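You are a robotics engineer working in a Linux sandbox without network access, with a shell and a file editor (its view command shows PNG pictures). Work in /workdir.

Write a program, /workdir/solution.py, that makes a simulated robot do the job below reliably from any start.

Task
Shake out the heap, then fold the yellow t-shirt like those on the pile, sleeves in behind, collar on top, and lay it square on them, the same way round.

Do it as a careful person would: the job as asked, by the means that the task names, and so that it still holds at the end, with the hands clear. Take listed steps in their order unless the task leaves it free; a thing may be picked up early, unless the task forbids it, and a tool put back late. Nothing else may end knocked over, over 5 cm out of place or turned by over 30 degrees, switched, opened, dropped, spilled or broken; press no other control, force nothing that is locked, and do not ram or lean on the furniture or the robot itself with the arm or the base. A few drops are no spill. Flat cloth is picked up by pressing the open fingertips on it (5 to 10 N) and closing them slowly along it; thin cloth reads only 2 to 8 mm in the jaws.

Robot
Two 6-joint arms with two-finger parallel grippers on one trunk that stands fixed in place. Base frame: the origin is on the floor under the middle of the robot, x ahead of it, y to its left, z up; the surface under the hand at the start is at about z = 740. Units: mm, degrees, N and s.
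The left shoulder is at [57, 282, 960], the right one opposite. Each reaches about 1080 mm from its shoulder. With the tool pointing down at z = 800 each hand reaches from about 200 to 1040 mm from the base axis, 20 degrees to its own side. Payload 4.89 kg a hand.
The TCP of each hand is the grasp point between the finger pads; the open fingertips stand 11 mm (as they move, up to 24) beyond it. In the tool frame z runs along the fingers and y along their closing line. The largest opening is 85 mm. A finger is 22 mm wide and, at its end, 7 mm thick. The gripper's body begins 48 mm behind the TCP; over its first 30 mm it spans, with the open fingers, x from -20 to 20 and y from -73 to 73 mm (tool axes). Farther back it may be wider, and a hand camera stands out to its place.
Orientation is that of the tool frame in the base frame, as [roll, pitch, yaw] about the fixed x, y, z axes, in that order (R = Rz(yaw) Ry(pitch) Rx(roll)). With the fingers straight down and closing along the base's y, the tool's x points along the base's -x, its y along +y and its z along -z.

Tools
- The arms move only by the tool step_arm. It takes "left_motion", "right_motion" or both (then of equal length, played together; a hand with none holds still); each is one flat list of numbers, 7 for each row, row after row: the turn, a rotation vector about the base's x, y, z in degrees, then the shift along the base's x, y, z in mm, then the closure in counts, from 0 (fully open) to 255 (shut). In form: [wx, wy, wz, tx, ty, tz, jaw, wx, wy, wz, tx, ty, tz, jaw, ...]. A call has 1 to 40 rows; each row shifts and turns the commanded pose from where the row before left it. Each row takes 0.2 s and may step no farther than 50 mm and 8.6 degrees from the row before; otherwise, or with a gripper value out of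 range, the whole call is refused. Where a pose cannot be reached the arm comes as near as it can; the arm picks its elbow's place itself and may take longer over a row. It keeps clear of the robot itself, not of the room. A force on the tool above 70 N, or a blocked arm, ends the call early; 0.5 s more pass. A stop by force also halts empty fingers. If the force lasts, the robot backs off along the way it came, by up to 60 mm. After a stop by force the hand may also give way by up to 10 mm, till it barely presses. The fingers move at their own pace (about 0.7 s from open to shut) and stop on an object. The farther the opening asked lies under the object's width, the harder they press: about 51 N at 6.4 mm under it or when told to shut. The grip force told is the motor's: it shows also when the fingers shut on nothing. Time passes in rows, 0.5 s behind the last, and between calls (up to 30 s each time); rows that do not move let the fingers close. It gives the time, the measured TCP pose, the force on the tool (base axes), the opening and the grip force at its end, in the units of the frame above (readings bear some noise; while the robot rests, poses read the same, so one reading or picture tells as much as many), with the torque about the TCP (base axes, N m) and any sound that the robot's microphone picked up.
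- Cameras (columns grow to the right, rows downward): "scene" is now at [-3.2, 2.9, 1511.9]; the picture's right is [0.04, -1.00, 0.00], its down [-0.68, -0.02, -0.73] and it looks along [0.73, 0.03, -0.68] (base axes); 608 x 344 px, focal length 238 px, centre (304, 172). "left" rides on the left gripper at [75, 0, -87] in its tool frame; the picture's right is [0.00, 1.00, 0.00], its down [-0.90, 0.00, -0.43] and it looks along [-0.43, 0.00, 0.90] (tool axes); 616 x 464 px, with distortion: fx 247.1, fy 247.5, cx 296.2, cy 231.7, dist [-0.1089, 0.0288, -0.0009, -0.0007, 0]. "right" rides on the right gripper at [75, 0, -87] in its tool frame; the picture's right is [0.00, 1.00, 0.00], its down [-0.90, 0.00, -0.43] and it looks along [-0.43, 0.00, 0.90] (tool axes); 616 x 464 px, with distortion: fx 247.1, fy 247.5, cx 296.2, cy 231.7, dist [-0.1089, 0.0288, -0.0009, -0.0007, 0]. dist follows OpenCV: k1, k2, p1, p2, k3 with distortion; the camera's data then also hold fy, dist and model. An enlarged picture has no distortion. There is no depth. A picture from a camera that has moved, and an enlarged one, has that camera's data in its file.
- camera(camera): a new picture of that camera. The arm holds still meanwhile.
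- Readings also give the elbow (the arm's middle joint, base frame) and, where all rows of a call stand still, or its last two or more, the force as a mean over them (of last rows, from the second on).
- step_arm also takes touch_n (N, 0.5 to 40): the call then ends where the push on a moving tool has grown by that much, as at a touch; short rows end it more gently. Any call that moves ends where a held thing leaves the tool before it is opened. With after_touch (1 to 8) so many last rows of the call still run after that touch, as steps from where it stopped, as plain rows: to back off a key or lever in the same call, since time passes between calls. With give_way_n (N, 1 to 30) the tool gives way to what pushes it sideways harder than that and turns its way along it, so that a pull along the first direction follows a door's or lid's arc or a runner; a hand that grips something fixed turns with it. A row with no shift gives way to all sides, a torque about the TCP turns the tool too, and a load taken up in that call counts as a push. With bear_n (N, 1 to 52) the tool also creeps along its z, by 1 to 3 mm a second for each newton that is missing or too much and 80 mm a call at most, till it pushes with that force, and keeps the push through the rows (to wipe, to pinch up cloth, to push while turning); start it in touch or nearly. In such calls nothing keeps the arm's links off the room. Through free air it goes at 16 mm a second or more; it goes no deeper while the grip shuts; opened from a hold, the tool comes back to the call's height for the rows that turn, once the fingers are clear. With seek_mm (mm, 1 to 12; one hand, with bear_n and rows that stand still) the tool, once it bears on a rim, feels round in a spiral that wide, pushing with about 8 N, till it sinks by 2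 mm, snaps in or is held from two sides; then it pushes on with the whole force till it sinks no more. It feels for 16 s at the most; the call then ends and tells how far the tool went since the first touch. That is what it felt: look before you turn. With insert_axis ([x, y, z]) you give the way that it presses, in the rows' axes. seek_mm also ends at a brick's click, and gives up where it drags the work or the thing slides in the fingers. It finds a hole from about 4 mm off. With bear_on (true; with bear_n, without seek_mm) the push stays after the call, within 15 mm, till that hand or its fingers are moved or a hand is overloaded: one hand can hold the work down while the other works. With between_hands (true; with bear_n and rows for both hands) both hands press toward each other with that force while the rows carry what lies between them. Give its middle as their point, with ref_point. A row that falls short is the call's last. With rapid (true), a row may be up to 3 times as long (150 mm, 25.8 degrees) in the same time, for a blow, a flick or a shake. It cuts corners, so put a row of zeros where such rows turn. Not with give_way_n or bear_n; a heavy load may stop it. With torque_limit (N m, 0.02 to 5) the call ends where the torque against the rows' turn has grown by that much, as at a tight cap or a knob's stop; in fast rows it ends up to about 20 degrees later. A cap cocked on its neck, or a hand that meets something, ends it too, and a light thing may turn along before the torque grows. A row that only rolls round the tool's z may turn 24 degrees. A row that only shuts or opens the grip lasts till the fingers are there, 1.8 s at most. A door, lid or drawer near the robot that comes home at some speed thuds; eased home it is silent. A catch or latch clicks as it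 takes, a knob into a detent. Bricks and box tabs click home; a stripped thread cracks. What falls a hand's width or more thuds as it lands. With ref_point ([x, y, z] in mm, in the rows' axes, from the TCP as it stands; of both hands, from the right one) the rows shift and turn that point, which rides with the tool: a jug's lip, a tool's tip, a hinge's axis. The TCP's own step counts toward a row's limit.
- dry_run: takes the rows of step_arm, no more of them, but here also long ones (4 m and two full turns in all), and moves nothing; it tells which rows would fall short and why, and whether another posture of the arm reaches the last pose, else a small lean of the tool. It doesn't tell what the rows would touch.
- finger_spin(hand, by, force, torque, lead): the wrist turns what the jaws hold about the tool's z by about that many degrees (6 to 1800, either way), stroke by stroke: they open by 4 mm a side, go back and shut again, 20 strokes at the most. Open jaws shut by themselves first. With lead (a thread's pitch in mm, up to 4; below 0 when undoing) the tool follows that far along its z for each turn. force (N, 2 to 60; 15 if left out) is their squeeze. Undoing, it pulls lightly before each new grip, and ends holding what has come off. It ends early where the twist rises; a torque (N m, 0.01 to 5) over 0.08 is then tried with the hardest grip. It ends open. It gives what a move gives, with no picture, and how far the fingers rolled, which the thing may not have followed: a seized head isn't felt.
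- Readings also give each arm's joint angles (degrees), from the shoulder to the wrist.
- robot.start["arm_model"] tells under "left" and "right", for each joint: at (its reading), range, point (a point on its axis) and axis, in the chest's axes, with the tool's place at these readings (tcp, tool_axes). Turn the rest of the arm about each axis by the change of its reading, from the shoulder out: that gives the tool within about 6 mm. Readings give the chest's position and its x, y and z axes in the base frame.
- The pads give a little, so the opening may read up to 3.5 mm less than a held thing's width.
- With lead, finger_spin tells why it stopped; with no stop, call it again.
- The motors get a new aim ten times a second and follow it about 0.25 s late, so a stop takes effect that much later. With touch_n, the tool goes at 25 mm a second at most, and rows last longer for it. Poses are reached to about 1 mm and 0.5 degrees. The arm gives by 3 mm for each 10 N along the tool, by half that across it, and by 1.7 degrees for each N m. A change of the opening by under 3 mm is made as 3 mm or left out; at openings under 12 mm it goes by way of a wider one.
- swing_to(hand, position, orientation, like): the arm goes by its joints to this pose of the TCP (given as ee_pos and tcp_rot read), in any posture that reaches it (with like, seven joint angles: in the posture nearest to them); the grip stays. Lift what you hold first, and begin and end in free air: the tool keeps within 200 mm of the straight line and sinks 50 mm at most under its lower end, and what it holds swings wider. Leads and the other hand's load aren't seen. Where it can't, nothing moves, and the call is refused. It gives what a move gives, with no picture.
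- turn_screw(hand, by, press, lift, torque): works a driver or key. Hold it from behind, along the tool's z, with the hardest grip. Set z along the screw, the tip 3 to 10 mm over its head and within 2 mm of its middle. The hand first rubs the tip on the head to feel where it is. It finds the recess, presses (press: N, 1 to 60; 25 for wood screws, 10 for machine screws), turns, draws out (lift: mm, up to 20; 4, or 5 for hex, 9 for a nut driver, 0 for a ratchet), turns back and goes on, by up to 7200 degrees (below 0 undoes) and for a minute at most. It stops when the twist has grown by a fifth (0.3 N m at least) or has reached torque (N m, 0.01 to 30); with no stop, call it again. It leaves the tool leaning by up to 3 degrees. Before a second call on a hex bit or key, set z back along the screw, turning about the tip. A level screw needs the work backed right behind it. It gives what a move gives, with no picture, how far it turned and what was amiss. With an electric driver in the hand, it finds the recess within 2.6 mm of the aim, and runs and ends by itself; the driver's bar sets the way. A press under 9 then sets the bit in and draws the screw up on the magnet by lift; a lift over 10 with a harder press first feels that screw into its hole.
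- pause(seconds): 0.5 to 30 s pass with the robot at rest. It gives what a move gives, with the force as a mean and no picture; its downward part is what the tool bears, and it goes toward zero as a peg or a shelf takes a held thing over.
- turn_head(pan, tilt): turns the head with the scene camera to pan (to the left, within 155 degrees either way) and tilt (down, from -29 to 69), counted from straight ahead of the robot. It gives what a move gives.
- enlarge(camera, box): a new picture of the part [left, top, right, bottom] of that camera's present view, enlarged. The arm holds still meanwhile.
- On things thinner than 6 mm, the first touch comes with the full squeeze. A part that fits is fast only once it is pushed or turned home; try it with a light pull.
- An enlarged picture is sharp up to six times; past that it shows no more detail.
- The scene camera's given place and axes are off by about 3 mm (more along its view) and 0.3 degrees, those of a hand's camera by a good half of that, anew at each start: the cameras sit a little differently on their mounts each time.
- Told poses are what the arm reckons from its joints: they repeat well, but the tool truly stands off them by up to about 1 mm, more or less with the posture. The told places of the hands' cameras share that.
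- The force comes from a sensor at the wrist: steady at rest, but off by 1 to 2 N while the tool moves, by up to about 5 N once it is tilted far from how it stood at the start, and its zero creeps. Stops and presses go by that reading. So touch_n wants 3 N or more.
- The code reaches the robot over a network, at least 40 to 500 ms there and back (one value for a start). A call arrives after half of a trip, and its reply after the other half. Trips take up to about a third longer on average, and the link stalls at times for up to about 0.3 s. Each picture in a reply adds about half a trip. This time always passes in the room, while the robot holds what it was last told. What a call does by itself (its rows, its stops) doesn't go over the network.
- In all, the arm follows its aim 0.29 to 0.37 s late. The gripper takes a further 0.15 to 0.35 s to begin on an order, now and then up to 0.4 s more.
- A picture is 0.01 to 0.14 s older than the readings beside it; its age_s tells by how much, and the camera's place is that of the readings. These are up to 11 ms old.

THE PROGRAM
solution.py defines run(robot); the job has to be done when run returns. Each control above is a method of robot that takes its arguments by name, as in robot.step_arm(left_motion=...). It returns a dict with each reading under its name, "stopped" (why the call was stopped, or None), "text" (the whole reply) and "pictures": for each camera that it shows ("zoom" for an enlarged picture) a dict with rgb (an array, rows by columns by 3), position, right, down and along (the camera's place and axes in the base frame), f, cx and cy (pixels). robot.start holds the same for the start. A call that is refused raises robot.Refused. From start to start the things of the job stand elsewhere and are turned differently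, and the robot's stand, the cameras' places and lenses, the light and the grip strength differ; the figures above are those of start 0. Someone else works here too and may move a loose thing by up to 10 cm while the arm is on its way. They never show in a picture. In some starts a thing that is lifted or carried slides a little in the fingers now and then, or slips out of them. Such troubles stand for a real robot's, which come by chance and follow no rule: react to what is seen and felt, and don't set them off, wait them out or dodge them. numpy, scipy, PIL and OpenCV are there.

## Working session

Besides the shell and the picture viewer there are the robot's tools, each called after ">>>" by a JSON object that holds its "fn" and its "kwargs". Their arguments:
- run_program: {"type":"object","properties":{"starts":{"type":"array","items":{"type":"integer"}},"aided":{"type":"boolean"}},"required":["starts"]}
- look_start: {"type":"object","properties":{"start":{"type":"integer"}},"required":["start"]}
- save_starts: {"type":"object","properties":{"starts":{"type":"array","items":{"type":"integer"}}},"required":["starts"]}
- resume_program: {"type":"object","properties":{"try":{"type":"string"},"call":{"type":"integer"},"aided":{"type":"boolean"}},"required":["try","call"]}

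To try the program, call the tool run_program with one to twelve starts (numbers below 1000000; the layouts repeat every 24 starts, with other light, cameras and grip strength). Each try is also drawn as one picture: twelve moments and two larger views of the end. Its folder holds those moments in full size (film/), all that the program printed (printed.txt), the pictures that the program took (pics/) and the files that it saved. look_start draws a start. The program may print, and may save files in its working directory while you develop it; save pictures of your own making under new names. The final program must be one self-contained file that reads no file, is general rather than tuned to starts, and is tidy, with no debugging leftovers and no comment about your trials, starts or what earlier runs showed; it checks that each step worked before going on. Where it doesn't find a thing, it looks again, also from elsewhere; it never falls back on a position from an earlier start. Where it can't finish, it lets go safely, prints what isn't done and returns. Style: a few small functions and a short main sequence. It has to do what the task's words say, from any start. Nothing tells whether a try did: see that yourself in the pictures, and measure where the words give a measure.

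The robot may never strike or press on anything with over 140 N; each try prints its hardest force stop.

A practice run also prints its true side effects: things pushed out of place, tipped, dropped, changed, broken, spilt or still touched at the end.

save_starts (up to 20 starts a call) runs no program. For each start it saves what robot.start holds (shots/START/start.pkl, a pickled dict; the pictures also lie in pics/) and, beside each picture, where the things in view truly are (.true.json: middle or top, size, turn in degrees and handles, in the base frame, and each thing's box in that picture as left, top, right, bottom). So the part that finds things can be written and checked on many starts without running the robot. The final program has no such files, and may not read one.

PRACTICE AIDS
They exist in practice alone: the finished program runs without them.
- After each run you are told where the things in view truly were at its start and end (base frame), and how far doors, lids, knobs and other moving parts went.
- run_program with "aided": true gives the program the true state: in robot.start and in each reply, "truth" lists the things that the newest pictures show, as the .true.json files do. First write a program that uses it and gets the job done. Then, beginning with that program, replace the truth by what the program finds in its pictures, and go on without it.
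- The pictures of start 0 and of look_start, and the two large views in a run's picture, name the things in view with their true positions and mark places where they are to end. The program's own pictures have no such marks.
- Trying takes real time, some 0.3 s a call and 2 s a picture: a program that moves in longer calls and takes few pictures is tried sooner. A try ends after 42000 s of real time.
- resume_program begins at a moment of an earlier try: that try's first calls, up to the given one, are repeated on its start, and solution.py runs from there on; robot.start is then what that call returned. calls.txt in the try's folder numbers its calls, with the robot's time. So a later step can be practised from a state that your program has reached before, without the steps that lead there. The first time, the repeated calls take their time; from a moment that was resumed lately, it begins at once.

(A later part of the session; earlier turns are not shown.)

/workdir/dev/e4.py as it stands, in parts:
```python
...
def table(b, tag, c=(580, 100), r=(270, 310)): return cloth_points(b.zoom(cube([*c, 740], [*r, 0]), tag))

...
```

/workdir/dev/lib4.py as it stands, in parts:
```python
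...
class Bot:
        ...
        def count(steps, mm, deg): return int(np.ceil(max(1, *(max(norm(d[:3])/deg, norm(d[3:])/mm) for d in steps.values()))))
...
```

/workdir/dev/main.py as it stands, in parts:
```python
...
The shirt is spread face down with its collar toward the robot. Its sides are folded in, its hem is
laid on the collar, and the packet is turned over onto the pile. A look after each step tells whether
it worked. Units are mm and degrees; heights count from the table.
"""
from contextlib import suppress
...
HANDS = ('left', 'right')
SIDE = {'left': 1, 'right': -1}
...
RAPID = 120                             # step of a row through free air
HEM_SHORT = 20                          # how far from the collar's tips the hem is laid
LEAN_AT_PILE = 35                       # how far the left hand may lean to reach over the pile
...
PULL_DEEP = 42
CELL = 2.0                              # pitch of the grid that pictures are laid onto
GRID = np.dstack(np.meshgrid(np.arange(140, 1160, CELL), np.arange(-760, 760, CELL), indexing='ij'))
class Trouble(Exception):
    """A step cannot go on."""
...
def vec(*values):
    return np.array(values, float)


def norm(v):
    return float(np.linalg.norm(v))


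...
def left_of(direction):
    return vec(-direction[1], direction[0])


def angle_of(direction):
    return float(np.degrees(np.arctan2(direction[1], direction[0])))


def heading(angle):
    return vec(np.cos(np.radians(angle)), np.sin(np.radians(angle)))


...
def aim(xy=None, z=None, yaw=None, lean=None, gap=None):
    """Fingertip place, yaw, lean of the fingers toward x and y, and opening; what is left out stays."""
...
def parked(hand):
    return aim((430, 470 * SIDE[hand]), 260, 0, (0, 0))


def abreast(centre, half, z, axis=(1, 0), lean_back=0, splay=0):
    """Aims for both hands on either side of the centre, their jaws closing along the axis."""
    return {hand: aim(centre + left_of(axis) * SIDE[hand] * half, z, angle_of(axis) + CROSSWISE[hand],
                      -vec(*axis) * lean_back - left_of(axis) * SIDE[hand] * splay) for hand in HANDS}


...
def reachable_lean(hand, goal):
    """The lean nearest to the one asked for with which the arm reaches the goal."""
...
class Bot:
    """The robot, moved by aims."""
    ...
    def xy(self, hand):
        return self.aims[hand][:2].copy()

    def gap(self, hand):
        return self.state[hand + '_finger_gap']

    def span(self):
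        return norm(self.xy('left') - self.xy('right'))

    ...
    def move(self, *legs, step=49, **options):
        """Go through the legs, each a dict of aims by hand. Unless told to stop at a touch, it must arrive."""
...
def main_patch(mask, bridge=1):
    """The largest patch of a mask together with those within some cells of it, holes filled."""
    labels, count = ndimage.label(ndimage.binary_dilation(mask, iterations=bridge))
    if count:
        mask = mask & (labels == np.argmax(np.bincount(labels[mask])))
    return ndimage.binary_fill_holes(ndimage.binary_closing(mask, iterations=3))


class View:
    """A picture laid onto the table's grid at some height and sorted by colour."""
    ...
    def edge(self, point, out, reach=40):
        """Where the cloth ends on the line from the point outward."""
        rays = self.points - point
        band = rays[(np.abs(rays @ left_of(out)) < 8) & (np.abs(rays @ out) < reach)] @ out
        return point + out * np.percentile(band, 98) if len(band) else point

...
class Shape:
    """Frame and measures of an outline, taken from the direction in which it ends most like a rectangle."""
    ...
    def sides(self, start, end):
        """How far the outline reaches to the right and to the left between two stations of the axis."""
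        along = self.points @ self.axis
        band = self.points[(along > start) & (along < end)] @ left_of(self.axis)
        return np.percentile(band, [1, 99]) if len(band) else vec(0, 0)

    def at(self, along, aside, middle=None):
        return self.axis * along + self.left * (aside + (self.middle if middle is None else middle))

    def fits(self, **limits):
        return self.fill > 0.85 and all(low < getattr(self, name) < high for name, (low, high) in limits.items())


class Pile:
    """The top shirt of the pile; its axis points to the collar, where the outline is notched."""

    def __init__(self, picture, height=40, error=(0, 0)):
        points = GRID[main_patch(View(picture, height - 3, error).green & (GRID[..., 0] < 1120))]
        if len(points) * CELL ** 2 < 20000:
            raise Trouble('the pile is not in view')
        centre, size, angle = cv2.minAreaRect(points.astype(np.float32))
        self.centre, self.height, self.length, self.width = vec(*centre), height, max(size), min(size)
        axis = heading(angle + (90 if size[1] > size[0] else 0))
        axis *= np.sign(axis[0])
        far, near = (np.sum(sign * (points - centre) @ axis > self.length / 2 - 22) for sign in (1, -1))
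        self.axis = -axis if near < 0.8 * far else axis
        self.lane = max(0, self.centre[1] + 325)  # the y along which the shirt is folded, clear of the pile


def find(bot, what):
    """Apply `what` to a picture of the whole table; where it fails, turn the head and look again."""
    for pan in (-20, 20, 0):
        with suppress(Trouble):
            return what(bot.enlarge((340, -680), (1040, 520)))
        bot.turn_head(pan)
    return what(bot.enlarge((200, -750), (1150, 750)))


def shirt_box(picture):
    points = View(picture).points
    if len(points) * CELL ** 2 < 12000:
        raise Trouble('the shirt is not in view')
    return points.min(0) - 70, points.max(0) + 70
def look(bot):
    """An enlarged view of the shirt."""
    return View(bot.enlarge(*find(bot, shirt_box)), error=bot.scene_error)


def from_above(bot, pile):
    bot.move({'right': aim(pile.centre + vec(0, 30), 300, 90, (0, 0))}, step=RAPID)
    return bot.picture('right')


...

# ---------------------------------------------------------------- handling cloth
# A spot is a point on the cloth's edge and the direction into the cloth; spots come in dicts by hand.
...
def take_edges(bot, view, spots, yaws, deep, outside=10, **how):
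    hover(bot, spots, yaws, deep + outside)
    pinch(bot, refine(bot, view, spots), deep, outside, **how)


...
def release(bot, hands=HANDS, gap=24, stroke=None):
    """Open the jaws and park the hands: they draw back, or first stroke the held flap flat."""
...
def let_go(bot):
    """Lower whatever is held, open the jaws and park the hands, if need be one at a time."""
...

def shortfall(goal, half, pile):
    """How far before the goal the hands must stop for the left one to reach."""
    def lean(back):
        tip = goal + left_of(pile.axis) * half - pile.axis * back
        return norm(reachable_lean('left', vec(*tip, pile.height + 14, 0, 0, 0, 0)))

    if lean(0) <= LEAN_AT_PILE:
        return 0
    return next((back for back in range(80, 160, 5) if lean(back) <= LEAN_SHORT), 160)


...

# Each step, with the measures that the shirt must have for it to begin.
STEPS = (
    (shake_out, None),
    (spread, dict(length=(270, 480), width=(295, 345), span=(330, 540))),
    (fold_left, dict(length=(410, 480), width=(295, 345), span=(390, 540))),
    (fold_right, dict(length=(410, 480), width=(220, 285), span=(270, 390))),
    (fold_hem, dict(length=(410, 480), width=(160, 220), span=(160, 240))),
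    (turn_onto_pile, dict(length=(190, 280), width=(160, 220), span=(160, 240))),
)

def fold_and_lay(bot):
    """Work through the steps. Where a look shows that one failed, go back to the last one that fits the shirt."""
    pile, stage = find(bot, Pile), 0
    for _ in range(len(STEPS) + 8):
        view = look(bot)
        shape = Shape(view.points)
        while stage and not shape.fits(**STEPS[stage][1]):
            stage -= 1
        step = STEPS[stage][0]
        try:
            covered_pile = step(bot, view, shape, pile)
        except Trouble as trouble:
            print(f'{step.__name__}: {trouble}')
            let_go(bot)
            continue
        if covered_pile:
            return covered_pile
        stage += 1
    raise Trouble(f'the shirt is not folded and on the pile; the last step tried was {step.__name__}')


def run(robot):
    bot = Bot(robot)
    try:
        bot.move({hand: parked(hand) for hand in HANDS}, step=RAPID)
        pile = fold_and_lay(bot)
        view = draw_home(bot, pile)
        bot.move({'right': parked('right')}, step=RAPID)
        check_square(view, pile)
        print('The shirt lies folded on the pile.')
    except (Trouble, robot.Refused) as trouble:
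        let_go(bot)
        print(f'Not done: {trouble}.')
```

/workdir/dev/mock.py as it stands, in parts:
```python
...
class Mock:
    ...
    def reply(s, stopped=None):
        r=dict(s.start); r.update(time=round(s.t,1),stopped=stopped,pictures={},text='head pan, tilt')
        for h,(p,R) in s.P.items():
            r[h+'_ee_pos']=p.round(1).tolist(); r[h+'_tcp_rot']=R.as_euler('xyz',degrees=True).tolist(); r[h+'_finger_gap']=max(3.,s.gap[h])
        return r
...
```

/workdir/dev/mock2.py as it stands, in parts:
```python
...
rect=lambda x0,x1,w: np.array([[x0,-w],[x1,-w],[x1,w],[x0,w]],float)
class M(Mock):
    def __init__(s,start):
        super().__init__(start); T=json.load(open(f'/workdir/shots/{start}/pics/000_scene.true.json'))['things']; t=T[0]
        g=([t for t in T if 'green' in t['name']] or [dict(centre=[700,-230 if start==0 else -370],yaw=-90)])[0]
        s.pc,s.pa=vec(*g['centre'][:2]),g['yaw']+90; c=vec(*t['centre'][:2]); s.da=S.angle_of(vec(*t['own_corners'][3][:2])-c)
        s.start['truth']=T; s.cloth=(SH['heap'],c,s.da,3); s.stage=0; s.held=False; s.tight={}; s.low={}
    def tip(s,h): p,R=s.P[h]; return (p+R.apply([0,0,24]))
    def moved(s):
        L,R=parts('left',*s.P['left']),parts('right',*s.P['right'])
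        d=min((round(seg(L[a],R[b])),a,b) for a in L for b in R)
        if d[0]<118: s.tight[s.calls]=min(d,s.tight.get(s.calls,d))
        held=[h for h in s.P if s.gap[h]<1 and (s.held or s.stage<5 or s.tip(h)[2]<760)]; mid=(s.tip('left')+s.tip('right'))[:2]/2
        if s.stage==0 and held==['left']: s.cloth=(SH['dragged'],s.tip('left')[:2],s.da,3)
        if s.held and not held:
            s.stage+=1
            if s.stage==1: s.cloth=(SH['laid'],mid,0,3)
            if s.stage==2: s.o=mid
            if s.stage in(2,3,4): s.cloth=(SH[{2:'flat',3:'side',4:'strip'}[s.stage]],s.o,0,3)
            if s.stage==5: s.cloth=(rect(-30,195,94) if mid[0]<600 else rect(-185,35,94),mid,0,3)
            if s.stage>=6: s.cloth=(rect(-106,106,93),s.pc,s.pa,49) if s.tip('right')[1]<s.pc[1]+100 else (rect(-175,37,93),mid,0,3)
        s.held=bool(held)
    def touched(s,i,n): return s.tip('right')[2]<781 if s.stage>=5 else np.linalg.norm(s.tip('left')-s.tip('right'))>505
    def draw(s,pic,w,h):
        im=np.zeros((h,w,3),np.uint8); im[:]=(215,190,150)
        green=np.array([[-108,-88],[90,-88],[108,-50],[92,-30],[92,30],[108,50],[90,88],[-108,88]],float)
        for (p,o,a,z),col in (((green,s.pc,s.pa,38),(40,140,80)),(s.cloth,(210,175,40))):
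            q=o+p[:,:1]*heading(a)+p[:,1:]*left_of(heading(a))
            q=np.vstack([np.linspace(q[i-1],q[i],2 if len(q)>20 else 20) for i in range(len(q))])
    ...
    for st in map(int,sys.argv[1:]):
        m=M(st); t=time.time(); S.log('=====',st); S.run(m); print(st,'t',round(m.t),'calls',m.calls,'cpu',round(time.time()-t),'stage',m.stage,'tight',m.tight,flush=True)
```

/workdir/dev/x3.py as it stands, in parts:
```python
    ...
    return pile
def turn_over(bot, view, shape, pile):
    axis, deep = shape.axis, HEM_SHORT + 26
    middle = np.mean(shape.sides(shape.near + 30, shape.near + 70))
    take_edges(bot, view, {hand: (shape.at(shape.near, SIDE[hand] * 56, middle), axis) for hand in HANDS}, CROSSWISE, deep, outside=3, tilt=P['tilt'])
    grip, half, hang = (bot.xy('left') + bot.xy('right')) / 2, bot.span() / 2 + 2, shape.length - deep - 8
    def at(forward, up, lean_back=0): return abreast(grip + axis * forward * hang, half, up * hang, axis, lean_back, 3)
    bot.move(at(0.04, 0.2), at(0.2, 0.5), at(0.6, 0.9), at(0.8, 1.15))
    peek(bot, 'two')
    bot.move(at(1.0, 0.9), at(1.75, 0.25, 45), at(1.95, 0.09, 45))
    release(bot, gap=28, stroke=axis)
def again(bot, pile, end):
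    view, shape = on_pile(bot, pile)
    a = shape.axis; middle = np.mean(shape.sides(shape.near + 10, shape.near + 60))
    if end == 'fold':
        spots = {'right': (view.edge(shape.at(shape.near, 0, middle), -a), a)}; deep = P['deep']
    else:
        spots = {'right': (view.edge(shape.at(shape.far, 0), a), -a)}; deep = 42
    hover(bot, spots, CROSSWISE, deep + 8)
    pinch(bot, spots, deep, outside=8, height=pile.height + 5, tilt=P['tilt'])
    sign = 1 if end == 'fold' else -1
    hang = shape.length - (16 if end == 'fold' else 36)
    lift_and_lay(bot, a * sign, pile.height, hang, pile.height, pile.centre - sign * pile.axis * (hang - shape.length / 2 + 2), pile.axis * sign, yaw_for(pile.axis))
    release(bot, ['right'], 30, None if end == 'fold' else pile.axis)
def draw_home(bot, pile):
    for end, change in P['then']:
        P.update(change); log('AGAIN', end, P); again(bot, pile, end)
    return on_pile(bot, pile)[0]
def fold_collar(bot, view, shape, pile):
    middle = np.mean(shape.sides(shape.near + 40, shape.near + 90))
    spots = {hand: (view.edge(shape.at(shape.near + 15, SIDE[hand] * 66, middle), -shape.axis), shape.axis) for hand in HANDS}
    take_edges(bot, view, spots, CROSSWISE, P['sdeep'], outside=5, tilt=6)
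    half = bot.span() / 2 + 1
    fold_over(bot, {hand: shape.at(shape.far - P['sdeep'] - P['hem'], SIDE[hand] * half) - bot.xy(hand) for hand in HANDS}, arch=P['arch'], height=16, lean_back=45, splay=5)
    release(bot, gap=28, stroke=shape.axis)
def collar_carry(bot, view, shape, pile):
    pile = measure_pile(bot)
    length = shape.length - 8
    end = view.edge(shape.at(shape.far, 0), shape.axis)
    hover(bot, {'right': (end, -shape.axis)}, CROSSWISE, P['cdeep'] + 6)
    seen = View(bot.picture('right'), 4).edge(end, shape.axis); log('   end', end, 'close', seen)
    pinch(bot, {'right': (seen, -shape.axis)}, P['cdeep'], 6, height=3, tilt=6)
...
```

```bash
cd /workdir; cp dev/main.py dev/main_v1.py; python3 - <<'EOF'
import re
s=open('dev/main.py').read()
def rep(a,b):
    global s
    assert s.count(a)==1,(s.count(a),a); s=s.replace(a,b)
def between(a,b,new):
    global s
    i=s.index(a); j=s.index(b,i) if b else len(s); s=s[:i]+new+s[j:]
rep('''laid on the collar, and the packet is turned over onto the pile. A look after each step tells whether
it worked. Units are mm and degrees; heights count from the table.
''','''laid on the collar, and the packet is turned over onto the pile. A pile that the left hand cannot reach
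is slid nearer for that and then slid back. A look after each step tells whether it worked.
Units are mm and degrees; heights count from the table.
''')
between('HEM_SHORT = 20','CELL = 2.0','''HEM_SHORT = 26                          # how far from the collar's tips the hem is laid
NECK_HALF = 56                          # how far the collar's tips lie from the shirt's middle
ALL_LAYERS = 3.9                        # the least opening with the whole packet in the jaws
''')
between('class Pile:','def find(','''class Pile:
    """The top shirt of the pile; its axis points to the collar, where the outline is notched.

    Given a place, it is the whole stack there, the yellow shirt included.
    """

    def __init__(self, picture, height=40, place=None):
        view = View(picture, height - 3)
        mask = view.green & (GRID[..., 0] < 1120)
        if place is not None:
            mask = (view.green | view.yellow) & (np.linalg.norm(GRID - place, axis=2) < 200)
        points = GRID[main_patch(mask)]
        if len(points) * CELL ** 2 < 20000:
            raise Trouble('the pile is not in view')
        centre, size, angle = cv2.minAreaRect(points.astype(np.float32))
        self.centre, self.height, self.length, self.width = vec(*centre), height, max(size), min(size)
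        axis = heading(angle + (90 if size[1] > size[0] else 0))
        axis *= np.sign(axis[0])
        far, near = (np.sum(sign * (points - centre) @ axis > self.length / 2 - 22) for sign in (1, -1))
        self.axis = -axis if near < 0.8 * far else axis
        self.lane = max(0, self.centre[1] + 325)  # the y along which the shirt is folded, clear of the pile

    def faces(self):
        """The inward normal of each side, with the pile's size along it."""
        return [(sign * normal, size) for sign in (1, -1)
                for normal, size in ((self.axis, self.length), (left_of(self.axis), self.width))]


''')
between('def from_above(','# ---------------------------------------------------------------- handling cloth','''def from_above(bot, place):
    """A picture of the place from the right hand, which is parked afterwards."""
    bot.move({'right': aim(place + vec(0, 30), 300, 90, (0, 0))}, step=RAPID)
    picture = bot.picture('right')
    bot.move({'right': parked('right')}, step=RAPID)
    return picture


# ---------------------------------------------------------------- handling the pile

def measure_pile(bot):
    """Feel the pile's height with the right hand, then take its pose from above."""
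    pile = find(bot, Pile)
    bot.move({'right': aim(pile.centre, 200, 90, (0, 0), 0)}, {'right': aim(z=85)}, step=RAPID)
    bot.move({'right': aim(z=5)}, step=5, touch_n=3)
    height = bot.aims['right'][2] + 1
    if height < 15:
        raise Trouble('the pile has moved')
    bot.move({'right': aim(z=height + 60)}, step=RAPID)
    pile = Pile(from_above(bot, pile.centre), height)
    if pile.axis[0] < 0.5:
        raise Trouble('the pile lies turned too far for the hands to lay the shirt on it')
    return pile


def push_pile(bot, pile, shift):
    """Slide the pile with the open jaws of the right hand, set low behind it and in line with its middle.

    The wrist leans away from what lies on top, but never out beyond the table's right edge.
    """
    normal, size = max(pile.faces(), key=lambda face: face[0] @ shift)
    way = normal + left_of(normal) * np.clip(shift @ left_of(normal) / (shift @ normal), -0.6, 0.6)
    lean = -5 if normal[1] > 0.7 else 20
    start = pile.centre - way * (size / 2 + 14 - 0.4 * lean)
    end = start + way * (shift @ normal)
    yaw = (angle_of(normal) + 135) % 180 - 135
    bot.move({'right': aim(start - normal * 26, 150, yaw, normal * lean, 85)}, {'right': aim(z=50)}, step=RAPID)
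    bot.move({'right': aim(z=-4)}, step=5, touch_n=4)
    low = bot.aims['right'][2]
    if low > 15:
        raise Trouble('there is no room for the fingers beside the pile')
    bot.move({'right': aim(start, low + 1)}, {'right': aim(end, low + 4, lean=normal * lean)}, step=20)
    bot.move({'right': aim(end - normal * 20)}, {'right': aim(z=150)}, step=RAPID)


def lean_over(pile, shift=(0, 0)):
    """How far the left hand has to lean to reach the collar's place on the pile, were that shifted."""
    tip = pile.centre + shift + pile.axis * (pile.length / 2 - 45) + left_of(pile.axis) * NECK_HALF
    return norm(reachable_lean('left', vec(*tip, pile.height + 14, 0, 0, 0, 0)))


def bring_near(bot, pile):
    """Where the left hand cannot reach over the pile, slide it by the shortest way until it can."""
    for _ in range(2):
        if lean_over(pile) <= 22:
            break
        shifts = [heading(angle_of(pile.axis) + slant) * way for way in range(30, 400, 10) for slant in range(90, 121, 5)]
        shift = next((shift for shift in shifts if lean_over(pile, shift) <= 12), shifts[-1])
        push_pile(bot, pile, shift)
        pile = Pile(from_above(bot, pile.centre + shift), pile.height)
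    return pile


def push_home(bot, pile, home):
    """Slide the pile back to where it stood."""
    for _ in range(3):
        if norm(home.centre - pile.centre) < 20:
            return
        push_pile(bot, pile, home.centre - pile.centre)
        pile = Pile(from_above(bot, home.centre), pile.height, home.centre)
    if norm(home.centre - pile.centre) > 40:
        print('Not done: the pile does not stand where it stood.')


''')
between('def shortfall(','# Each step, with the measures','''def turn_over(bot, view, shape, pile):
    """Take all layers at the collar, let the packet hang, and lay it on the pile away from the robot."""
    axis, deep = shape.axis, HEM_SHORT + 26
    middle = np.mean(shape.sides(shape.near + 30, shape.near + 70))
    take_edges(bot, view, {hand: (shape.at(shape.near, SIDE[hand] * NECK_HALF, middle), axis) for hand in HANDS},
               CROSSWISE, deep, outside=3, tilt=13)
    if min(map(bot.gap, HANDS)) < ALL_LAYERS:
        raise Trouble('a hand has missed a layer')
    grip, half, hang = (bot.xy('left') + bot.xy('right')) / 2, bot.span() / 2 + 2, shape.length - deep - 8
    goal, clear = pile.centre + pile.axis * (hang - deep) / 2, hang + 30 + pile.height

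    def lifted(forward, up):
        return abreast(grip + axis * forward * hang, half, up * hang, axis, splay=3)

    def laid(back, up, lean_back=0):
        return abreast(goal - pile.axis * back, half, pile.height + up, pile.axis, lean_back, splay=8)

    bot.move(lifted(0.04, 0.2), lifted(0.2, 0.5), lifted(0.6, 0.9), lifted(0.8, clear / hang), laid(hang + 35, hang + 30))
    bot.move(laid(hang - 15, 0.9 * hang), laid(35, 45, 45), laid(0, 16, 45))
    release(bot, gap=28, stroke=pile.axis)


def lies_square(bot, pile):
    """Whether the shirt's edges lie within 25 mm of the pile's."""
    points = View(from_above(bot, pile.centre), pile.height + 8).points - pile.centre
    return len(points) > 0 and all(abs(np.percentile(points @ normal, 99.8) - size / 2) < 25
                                   for normal, size in pile.faces())


def lay_on_pile(bot, view, shape, pile):
    """Turn the packet onto the pile, and leave that where it stood. Tells whether the packet lies square."""
    home = measure_pile(bot)
    pile = bring_near(bot, home)
    try:
        turn_over(bot, view, shape, pile)
        return lies_square(bot, pile)
    except Trouble:
        let_go(bot)
        raise
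    finally:
        push_home(bot, pile, home)


''')
rep('(turn_onto_pile, dict','(lay_on_pile, dict')
between('def fold_and_lay(',None,'''def fold_and_lay(bot):
    """Work through the steps. Where a look shows that one failed, go back to the last one that fits the shirt."""
    pile, stage = find(bot, Pile), 0
    for _ in range(len(STEPS) + 5):
        view = look(bot)
        shape = Shape(view.points)
        while stage and not shape.fits(**STEPS[stage][1]):
            stage -= 1
        step = STEPS[stage][0]
        try:
            square = step(bot, view, shape, pile)
        except Trouble as trouble:
            print(f'{step.__name__}: {trouble}')
            let_go(bot)
            continue
        if step is lay_on_pile:
            return square
        stage += 1
    raise Trouble(f'the shirt is not folded and on the pile; the last step tried was {step.__name__}')


def run(robot):
    bot = Bot(robot)
    try:
        bot.move({hand: parked(hand) for hand in HANDS}, step=RAPID)
        if not fold_and_lay(bot):
            raise Trouble('the shirt does not lie square on the pile')
        print('The shirt lies folded on the pile.')
    except (Trouble, robot.Refused) as trouble:
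        let_go(bot)
        print(f'Not done: {trouble}.')
''')
open('dev/main.py','w').write(s)

m=open('dev/mock2.py').read()
m=m.replace("""        s.held=bool(held)
""","""        s.held=bool(held)
        t=s.tip('right'); d=t[:2]-s.pc; a=heading(s.pa)
        if t[2]<748 and s.gap['right']>80 and abs(d@a)<124 and abs(d@left_of(a))<104:
            mv=t[:2]-s.last; s.pc=s.pc+mv; s.pushed.append(mv)
            if s.stage>=6: s.cloth=(rect(-106,106,93),s.pc,s.pa,49)
        s.last=t[:2]
""").replace("s.stage=0; s.held=False;","s.stage=0; s.pushed=[]; s.home=s.pc.copy(); s.held=False;")
m=m.replace("def touched(s,i,n): return s.tip('right')[2]<781 if","def touched(s,i,n): return s.tip('right')[2]<781 and s.gap['right']<80 if")
m=m.replace("'tight',m.tight,","'tight',m.tight,'push',round(sum(map(S.norm,m.pushed))/2),'off',(m.pc-m.home).round(),")
open('dev/mock2.py','w').write(m)
m=open('dev/mock.py').read().replace("max(3.,s.gap[h])","max(5.,s.gap[h])"); open('dev/mock.py','w').write(m)
EOF
cat dev/main.py dev/wrap.py > solution.py; nproc; time (for g in "0 1 2 3 4 5" "6 7 8 9 10 11" "12 13 14 15 16 17" "18 19 20 21 22 23"; do python3 dev/mock2.py $g > /tmp/m_${g%% *}.txt 2>&1 & done; wait); cat /tmp/m_0.txt /tmp/m_6.txt /tmp/m_12.txt /tmp/m_18.txt | cut -c1-260
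```

```text
2
  REACH call 37 {'left': (15, array([411., 171., 776.]), 612, {'j1': 24, 'sh': 42, 'el': 151, 'j5': 102, 'j6': -73})}
  REACH call 38 {'left': (0, array([411., 171., 783.]), 614, {'j1': 24, 'sh': 40, 'el': 152, 'j5': 102, 'j6': -73})}
  REACH call 39 {'left': (0, array([390., 174., 810.]), 630, {'j1': 24, 'sh': 25, 'el': 154, 'j5': 100, 'j6': -71})}
The shirt lies folded on the pile.
0 t 111 calls 53 cpu 6 stage 6 tight {25: (116, 'fore', 'tool'), 45: (112, 'tool', 'tool'), 46: (112, 'tool', 'tool'), 47: (112, 'tool', 'tool'), 48: (116, 'tool', 'tool')} push 0 off [0. 0.]
The shirt lies folded on the pile.
1 t 136 calls 65 cpu 7 stage 6 tight {51: (112, 'tool', 'tool'), 52: (112, 'tool', 'tool'), 53: (112, 'tool', 'tool'), 54: (116, 'tool', 'tool')} push 87 off [  0. -14.]
The shirt lies folded on the pile.
2 t 110 calls 53 cpu 7 stage 6 tight {45: (112, 'tool', 'tool'), 46: (112, 'tool', 'tool'), 47: (112, 'tool', 'tool'), 48: (116, 'tool', 'tool')} push 0 off [0. 0.]
The shirt lies folded on the pile.
3 t 136 calls 65 cpu 8 stage 6 tight {51: (112, 'tool', 'tool'), 52: (112, 'tool', 'tool'), 53: (112, 'tool', 'tool'), 54: (116, 'tool', 'tool')} push 146 off [  0. -13.]
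The shirt lies folded on the pile.
4 t 136 calls 65 cpu 7 stage 6 tight {51: (112, 'tool', 'tool'), 52: (112, 'tool', 'tool'), 53: (112, 'tool', 'tool'), 54: (116, 'tool', 'tool')} push 146 off [ -0. -13.]
  REACH call 37 {'left': (15, array([411., 171., 776.]), 612, {'j1': 24, 'sh': 42, 'el': 151, 'j5': 102, 'j6': -72})}
  REACH call 38 {'left': (0, array([411., 171., 783.]), 614, {'j1': 24, 'sh': 40, 'el': 152, 'j5': 102, 'j6': -72})}
  REACH call 39 {'left': (0, array([390., 173., 810.]), 629, {'j1': 24, 'sh': 25, 'el': 154, 'j5': 100, 'j6': -71})}
The shirt lies folded on the pile.
5 t 136 calls 65 cpu 9 stage 6 tight {25: (117, 'fore', 'tool'), 51: (112, 'tool', 'tool'), 52: (112, 'tool', 'tool'), 53: (112, 'tool', 'tool'), 54: (116, 'tool', 'tool')} push 76 off [  2. -13.]
The shirt lies folded on the pile.
6 t 111 calls 53 cpu 8 stage 6 tight {45: (112, 'tool', 'tool'), 46: (112, 'tool', 'tool'), 47: (112, 'tool', 'tool'), 48: (116, 'tool', 'tool')} push 0 off [0. 0.]
  REACH call 37 {'left': (15, array([410., 189., 777.]), 621, {'j1': 21, 'sh': 38, 'el': 153, 'j5': 101, 'j6': -74})}
  REACH call 38 {'left': (0, array([410., 189., 783.]), 623, {'j1': 21, 'sh': 36, 'el': 153, 'j5': 101, 'j6': -74})}
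  REACH call 39 {'left': (0, array([391., 190., 812.]), 631, {'j1': 21, 'sh': 20, 'el': 154, 'j5': 100, 'j6': -73})}
The shirt lies folded on the pile.
7 t 111 calls 53 cpu 8 stage 6 tight {23: (117, 'fore', 'tool'), 25: (112, 'fore', 'tool'), 45: (112, 'tool', 'tool'), 46: (112, 'tool', 'tool'), 47: (112, 'tool', 'tool'), 48: (116, 'tool', 'tool')} push 0 off [0. 0.]
  REACH call 37 {'left': (15, array([412., 184., 777.]), 617, {'j1': 22, 'sh': 39, 'el': 152, 'j5': 101, 'j6': -74})}
  REACH call 38 {'left': (0, array([412., 184., 783.]), 619, {'j1': 22, 'sh': 37, 'el': 152, 'j5': 101, 'j6': -74})}
  REACH call 39 {'left': (0, array([392., 185., 812.]), 629, {'j1': 22, 'sh': 22, 'el': 154, 'j5': 100, 'j6': -73})}
The shirt lies folded on the pile.
8 t 110 calls 53 cpu 7 stage 6 tight {23: (117, 'fore', 'tool'), 25: (113, 'fore', 'tool'), 45: (112, 'tool', 'tool'), 46: (112, 'tool', 'tool'), 47: (112, 'tool', 'tool'), 48: (116, 'tool', 'tool')} push 0 off [0. 0.]
  REACH call 37 {'left': (15, array([411., 171., 776.]), 612, {'j1': 24, 'sh': 42, 'el': 151, 'j5': 102, 'j6': -72})}
  REACH call 38 {'left': (0, array([411., 171., 783.]), 614, {'j1': 24, 'sh': 40, 'el': 152, 'j5': 102, 'j6': -72})}
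  REACH call 39 {'left': (0, array([390., 174., 810.]), 630, {'j1': 24, 'sh': 25, 'el': 154, 'j5': 100, 'j6': -71})}
The shirt lies folded on the pile.
9 t 111 calls 53 cpu 8 stage 6 tight {45: (112, 'tool', 'tool'), 46: (112, 'tool', 'tool'), 47: (112, 'tool', 'tool'), 48: (116, 'tool', 'tool')} push 0 off [0. 0.]
The shirt lies folded on the pile.
10 t 137 calls 65 cpu 9 stage 6 tight {51: (112, 'tool', 'tool'), 52: (112, 'tool', 'tool'), 53: (112, 'tool', 'tool'), 54: (116, 'tool', 'tool')} push 156 off [ -1. -13.]
  REACH call 37 {'left': (15, array([411., 171., 776.]), 612, {'j1': 24, 'sh': 42, 'el': 151, 'j5': 102, 'j6': -72})}
  REACH call 38 {'left': (0, array([411., 171., 782.]), 614, {'j1': 24, 'sh': 40, 'el': 152, 'j5': 102, 'j6': -72})}
  REACH call 39 {'left': (0, array([390., 174., 810.]), 630, {'j1': 24, 'sh': 25, 'el': 154, 'j5': 100, 'j6': -71})}
The shirt lies folded on the pile.
11 t 111 calls 53 cpu 6 stage 6 tight {25: (117, 'fore', 'tool'), 45: (112, 'tool', 'tool'), 46: (112, 'tool', 'tool'), 47: (112, 'tool', 'tool'), 48: (116, 'tool', 'tool')} push 0 off [0. 0.]
  REACH call 37 {'left': (15, array([409., 167., 776.]), 611, {'j1': 25, 'sh': 43, 'el': 151, 'j5': 102, 'j6': -71})}
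  REACH call 38 {'left': (0, array([409., 167., 782.]), 613, {'j1': 25, 'sh': 41, 'el': 152, 'j5': 102, 'j6': -71})}
  REACH call 39 {'left': (0, array([387., 169., 810.]), 628, {'j1': 25, 'sh': 25, 'el': 154, 'j5': 101, 'j6': -70})}
The shirt lies folded on the pile.
12 t 111 calls 53 cpu 7 stage 6 tight {25: (117, 'fore', 'tool'), 45: (112, 'tool', 'tool'), 46: (113, 'tool', 'tool'), 47: (114, 'tool', 'tool')} push 0 off [0. 0.]
  REACH call 37 {'left': (15, array([411., 174., 776.]), 613, {'j1': 24, 'sh': 41, 'el': 152, 'j5': 102, 'j6': -73})}
  REACH call 38 {'left': (0, array([411., 174., 783.]), 615, {'j1': 24, 'sh': 39, 'el': 152, 'j5': 102, 'j6': -73})}
  REACH call 39 {'left': (0, array([391., 176., 811.]), 629, {'j1': 24, 'sh': 24, 'el': 154, 'j5': 100, 'j6': -71})}
The shirt lies folded on the pile.
13 t 111 calls 53 cpu 9 stage 6 tight {25: (116, 'fore', 'tool'), 45: (112, 'tool', 'tool'), 46: (112, 'tool', 'tool'), 47: (112, 'tool', 'tool'), 48: (116, 'tool', 'tool')} push 0 off [0. 0.]
  REACH call 37 {'left': (15, array([410., 161., 776.]), 606, {'j1': 26, 'sh': 44, 'el': 151, 'j5': 102, 'j6': -71})}
  REACH call 38 {'left': (0, array([410., 161., 782.]), 608, {'j1': 26, 'sh': 42, 'el': 151, 'j5': 102, 'j6': -71})}
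  REACH call 39 {'left': (0, array([389., 164., 809.]), 628, {'j1': 26, 'sh': 28, 'el': 154, 'j5': 101, 'j6': -70})}
The shirt lies folded on the pile.
14 t 136 calls 65 cpu 6 stage 6 tight {51: (112, 'tool', 'tool'), 52: (112, 'tool', 'tool'), 53: (112, 'tool', 'tool'), 54: (116, 'tool', 'tool')} push 66 off [  0. -13.]
  REACH call 37 {'left': (15, array([408., 159., 776.]), 606, {'j1': 26, 'sh': 44, 'el': 151, 'j5': 103, 'j6': -71})}
  REACH call 38 {'left': (0, array([408., 159., 782.]), 608, {'j1': 26, 'sh': 42, 'el': 151, 'j5': 103, 'j6': -71})}
  REACH call 39 {'left': (0, array([387., 162., 809.]), 628, {'j1': 26, 'sh': 28, 'el': 154, 'j5': 101, 'j6': -69})}
The shirt lies folded on the pile.
15 t 136 calls 65 cpu 6 stage 6 tight {51: (112, 'tool', 'tool'), 52: (112, 'tool', 'tool'), 53: (112, 'tool', 'tool'), 54: (116, 'tool', 'tool')} push 97 off [ -2. -13.]
  REACH call 37 {'left': (15, array([410., 165., 776.]), 608, {'j1': 25, 'sh': 43, 'el': 151, 'j5': 102, 'j6': -71})}
  REACH call 38 {'left': (0, array([410., 165., 782.]), 610, {'j1': 25, 'sh': 41, 'el': 151, 'j5': 102, 'j6': -71})}
  REACH call 39 {'left': (0, array([389., 167., 810.]), 628, {'j1': 25, 'sh': 26, 'el': 154, 'j5': 101, 'j6': -70})}
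The shirt lies folded on the pile.
16 t 137 calls 65 cpu 9 stage 6 tight {51: (112, 'tool', 'tool'), 52: (113, 'tool', 'tool'), 53: (114, 'tool', 'tool')} push 129 off [ -0. -13.]
The shirt lies folded on the pile.
17 t 110 calls 53 cpu 8 stage 6 tight {45: (112, 'tool', 'tool'), 46: (112, 'tool', 'tool'), 47: (112, 'tool', 'tool'), 48: (116, 'tool', 'tool')} push 0 off [0. 0.]
  REACH call 37 {'left': (15, array([411., 173., 776.]), 613, {'j1': 24, 'sh': 42, 'el': 152, 'j5': 102, 'j6': -73})}
  REACH call 38 {'left': (0, array([411., 173., 782.]), 615, {'j1': 24, 'sh': 40, 'el': 152, 'j5': 102, 'j6': -73})}
  REACH call 39 {'left': (0, array([390., 175., 811.]), 628, {'j1': 24, 'sh': 24, 'el': 154, 'j5': 100, 'j6': -71})}
The shirt lies folded on the pile.
18 t 138 calls 65 cpu 7 stage 6 tight {25: (117, 'fore', 'tool'), 51: (112, 'tool', 'tool'), 52: (112, 'tool', 'tool'), 53: (112, 'tool', 'tool'), 54: (116, 'tool', 'tool')} push 136 off [ -1. -13.]
The shirt lies folded on the pile.
19 t 110 calls 53 cpu 5 stage 6 tight {45: (112, 'tool', 'tool'), 46: (112, 'tool', 'tool'), 47: (112, 'tool', 'tool'), 48: (116, 'tool', 'tool')} push 0 off [0. 0.]
The shirt lies folded on the pile.
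20 t 138 calls 65 cpu 8 stage 6 tight {51: (112, 'tool', 'tool'), 52: (112, 'tool', 'tool'), 53: (112, 'tool', 'tool'), 54: (116, 'tool', 'tool')} push 197 off [  2. -13.]
The shirt lies folded on the pile.
21 t 134 calls 65 cpu 9 stage 6 tight {51: (112, 'tool', 'tool'), 52: (112, 'tool', 'tool'), 53: (112, 'tool', 'tool'), 54: (116, 'tool', 'tool')} push 66 off [  0. -12.]
  REACH call 37 {'left': (15, array([410., 160., 775.]), 606, {'j1': 26, 'sh': 45, 'el': 151, 'j5': 102, 'j6': -71})}
  REACH call 38 {'left': (0, array([410., 160., 782.]), 608, {'j1': 26, 'sh': 43, 'el': 151, 'j5': 102, 'j6': -71})}
  REACH call 39 {'left': (0, array([388., 163., 809.]), 627, {'j1': 26, 'sh': 28, 'el': 154, 'j5': 101, 'j6': -70})}
The shirt lies folded on the pile.
22 t 139 calls 65 cpu 9 stage 6 tight {51: (112, 'tool', 'tool'), 52: (112, 'tool', 'tool'), 53: (112, 'tool', 'tool'), 54: (116, 'tool', 'tool')} push 217 off [ -2. -13.]
  REACH call 39 {'left': (0, array([387., 134., 808.]), 608, {'j1': 31, 'sh': 30, 'el': 151, 'j5': 103, 'j6': -66})}
The shirt lies folded on the pile.
23 t 141 calls 65 cpu 5 stage 6 tight {51: (112, 'tool', 'tool'), 52: (113, 'tool', 'tool'), 53: (114, 'tool', 'tool')} push 167 off [ -3. -13.]
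real	0m47.374s
user	1m23.555s
sys	0m4.810s
```

>>> {"fn": "run_program", "kwargs": {"starts": [46,27,44,34,31,36], "aided": true}}

```text
start 46: the program ran to its end; ended at 243 s after 163 calls; force stops 1, the hardest at 70 N; side effects: ld pile was pushed out of place; picture: runs/016_start46/film.png
truly, at the start (base frame, mm): yellow t-shirt middle [795.0, 25.0, 762.0], its own corners (two of the hem, then the upper outer ends) [[749.0, -5.0, 743.0], [798.0, 31.0, 742.0], [836.0, -32.0, 741.0], [735.0, 133.0, 742.0]], the middle of its top edge [836.0, 66.0, 742.0], 22% lying open
truly, at the end (base frame, mm): yellow t-shirt middle [607.0, -133.0, 773.0], its own corners (two of the hem, then the upper outer ends) [[619.0, -50.0, 756.0], [580.0, -116.0, 816.0], [650.0, -139.0, 752.0], [566.0, -136.0, 746.0]], the middle of its top edge [620.0, -116.0, 741.0], 15% lying open
truly, parts that move: table lamp switch slides from 0 (shut) to 2 (open) mm: -0 at the start, -0 to -0 on the way, -0 at the end
lay_on_pile: stopped in row 3 (right hand): the held thing left the tool; the commanded pose is now the measured one
lay_on_pile: the pile is not in view
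shake_out: an arm fell short
shake_out: stopped in row 4 (right hand): the force on the tool passed its limit at 70 N (the readings are from after the stop); the commanded pose is now the measured one
shake_out: stopped in row 13 (left hand): the held thing left the tool; the commanded pose is now the measured one
shake_out: a hand came up empty
Not done: the shirt is not folded and on the pile; the last step tried was shake_out.

start 27: the program ran to its end; ended at 200 s after 97 calls; force stops 0; side effects: none; picture: runs/016_start27/film.png
truly, at the start (base frame, mm): yellow t-shirt middle [688.0, -204.0, 762.0], its own corners (two of the hem, then the upper outer ends) [[633.0, -214.0, 743.0], [693.0, -200.0, 742.0], [703.0, -273.0, 741.0], [676.0, -82.0, 742.0]], the middle of its top edge [741.0, -182.0, 742.0], 22% lying open; folded green t-shirt middle [711.0, -467.0, 771.0], turned -89.0 degrees; folded blue t-shirt middle [721.0, -463.0, 750.0], turned -92.0 degrees
truly, at the end (base frame, mm): yellow t-shirt middle [681.0, -469.0, 796.0], its own corners (two of the hem, then the upper outer ends) [[782.0, -430.0, 795.0], [781.0, -493.0, 797.0], [679.0, -410.0, 802.0], [690.0, -518.0, 805.0]], the middle of its top edge [778.0, -473.0, 792.0], 26% lying open; folded green t-shirt middle [702.0, -467.0, 771.0], turned -88.0 degrees; folded blue t-shirt middle [718.0, -465.0, 750.0], turned -88.0 degrees
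The shirt lies folded on the pile.

start 44: the program ran to its end; ended at 190 s after 97 calls; force stops 0; side effects: none; picture: runs/016_start44/film.png
truly, at the start (base frame, mm): yellow t-shirt middle [781.0, -62.0, 762.0], its own corners (two of the hem, then the upper outer ends) [[726.0, -63.0, 743.0], [788.0, -58.0, 742.0], [787.0, -132.0, 741.0], [788.0, 61.0, 742.0]], the middle of its top edge [838.0, -48.0, 742.0], 22% lying open
truly, at the end (base frame, mm): yellow t-shirt middle [878.0, -334.0, 796.0], its own corners (two of the hem, then the upper outer ends) [[979.0, -285.0, 793.0], [966.0, -359.0, 792.0], [873.0, -285.0, 792.0], [896.0, -374.0, 808.0]], the middle of its top edge [977.0, -330.0, 788.0], 26% lying open
truly, parts that move: table lamp switch slides from 0 (shut) to 2 (open) mm: -0 at the start, -0 to -0 on the way, -0 at the end
The shirt lies folded on the pile.

start 34: the program ran to its end; ended at 198 s after 104 calls; force stops 0; side effects: none; picture: runs/016_start34/film.png
truly, at the start (base frame, mm): yellow t-shirt middle [710.0, -353.0, 762.0], its own corners (two of the hem, then the upper outer ends) [[655.0, -362.0, 743.0], [716.0, -349.0, 742.0], [724.0, -422.0, 741.0], [700.0, -230.0, 742.0]], the middle of its top edge [764.0, -332.0, 742.0], 22% lying open; folded green t-shirt middle [598.0, -563.0, 771.0], turned -92.0 degrees; folded blue t-shirt middle [608.0, -562.0, 750.0], turned -95.0 degrees
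truly, at the end (base frame, mm): yellow t-shirt middle [566.0, -559.0, 797.0], its own corners (two of the hem, then the upper outer ends) [[672.0, -523.0, 798.0], [672.0, -588.0, 796.0], [583.0, -501.0, 799.0], [575.0, -617.0, 796.0]], the middle of its top edge [666.0, -552.0, 800.0], 24% lying open; folded green t-shirt middle [590.0, -561.0, 771.0], turned -90.0 degrees; folded blue t-shirt middle [595.0, -561.0, 750.0], turned -91.0 degrees
truly, parts that move: radiator bleed knob turns from 0 (shut) to 180 (open) degrees: -0 at the start, -0 to -0 on the way, -0 at the end
The shirt lies folded on the pile.

start 31: the program ran to its end; ended at 193 s after 102 calls; force stops 0; side effects: none; picture: runs/016_start31/film.png
truly, at the start (base frame, mm): yellow t-shirt middle [804.0, 10.0, 762.0], its own corners (two of the hem, then the upper outer ends) [[760.0, -24.0, 743.0], [807.0, 17.0, 742.0], [850.0, -43.0, 741.0], [736.0, 113.0, 742.0]], the middle of its top edge [841.0, 55.0, 742.0], 22% lying open; folded green t-shirt middle [682.0, -211.0, 771.0], turned -93.0 degrees; folded blue t-shirt middle [692.0, -211.0, 750.0], turned -96.0 degrees
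truly, at the end (base frame, mm): yellow t-shirt middle [654.0, -212.0, 795.0], its own corners (two of the hem, then the upper outer ends) [[755.0, -179.0, 790.0], [752.0, -259.0, 790.0], [661.0, -173.0, 790.0], [667.0, -251.0, 794.0]], the middle of its top edge [758.0, -227.0, 788.0], 27% lying open; folded green t-shirt middle [682.0, -211.0, 771.0], turned -93.0 degrees
truly, parts that move: table lamp switch slides from 0 (shut) to 2 (open) mm: -0 at the start, -0 to -0 on the way, -0 at the end
lay_on_pile: a hand has missed a layer
The shirt lies folded on the pile.

start 36: the program ran to its end; ended at 127 s after 83 calls; force stops 0; side effects: none; picture: runs/016_start36/film.png
truly, at the start (base frame, mm): yellow t-shirt middle [803.0, 56.0, 762.0], its own corners (two of the hem, then the upper outer ends) [[766.0, 15.0, 743.0], [804.0, 63.0, 742.0], [858.0, 13.0, 741.0], [716.0, 144.0, 742.0]], the middle of its top edge [831.0, 107.0, 742.0], 22% lying open; folded green t-shirt middle [652.0, -235.0, 771.0], turned -96.0 degrees; folded blue t-shirt middle [662.0, -237.0, 750.0], turned -98.0 degrees
truly, at the end (base frame, mm): yellow t-shirt middle [625.0, -231.0, 796.0], its own corners (two of the hem, then the upper outer ends) [[723.0, -200.0, 791.0], [703.0, -279.0, 790.0], [635.0, -197.0, 795.0], [640.0, -261.0, 798.0]], the middle of its top edge [730.0, -239.0, 785.0], 26% lying open; folded green t-shirt middle [652.0, -235.0, 771.0], turned -96.0 degrees; folded blue t-shirt middle [662.0, -237.0, 750.0], turned -98.0 degrees
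truly, parts that move: table lamp switch slides from 0 (shut) to 2 (open) mm: -0 at the start, -0 to -0 on the way, -0 at the end
The shirt lies folded on the pile.
```

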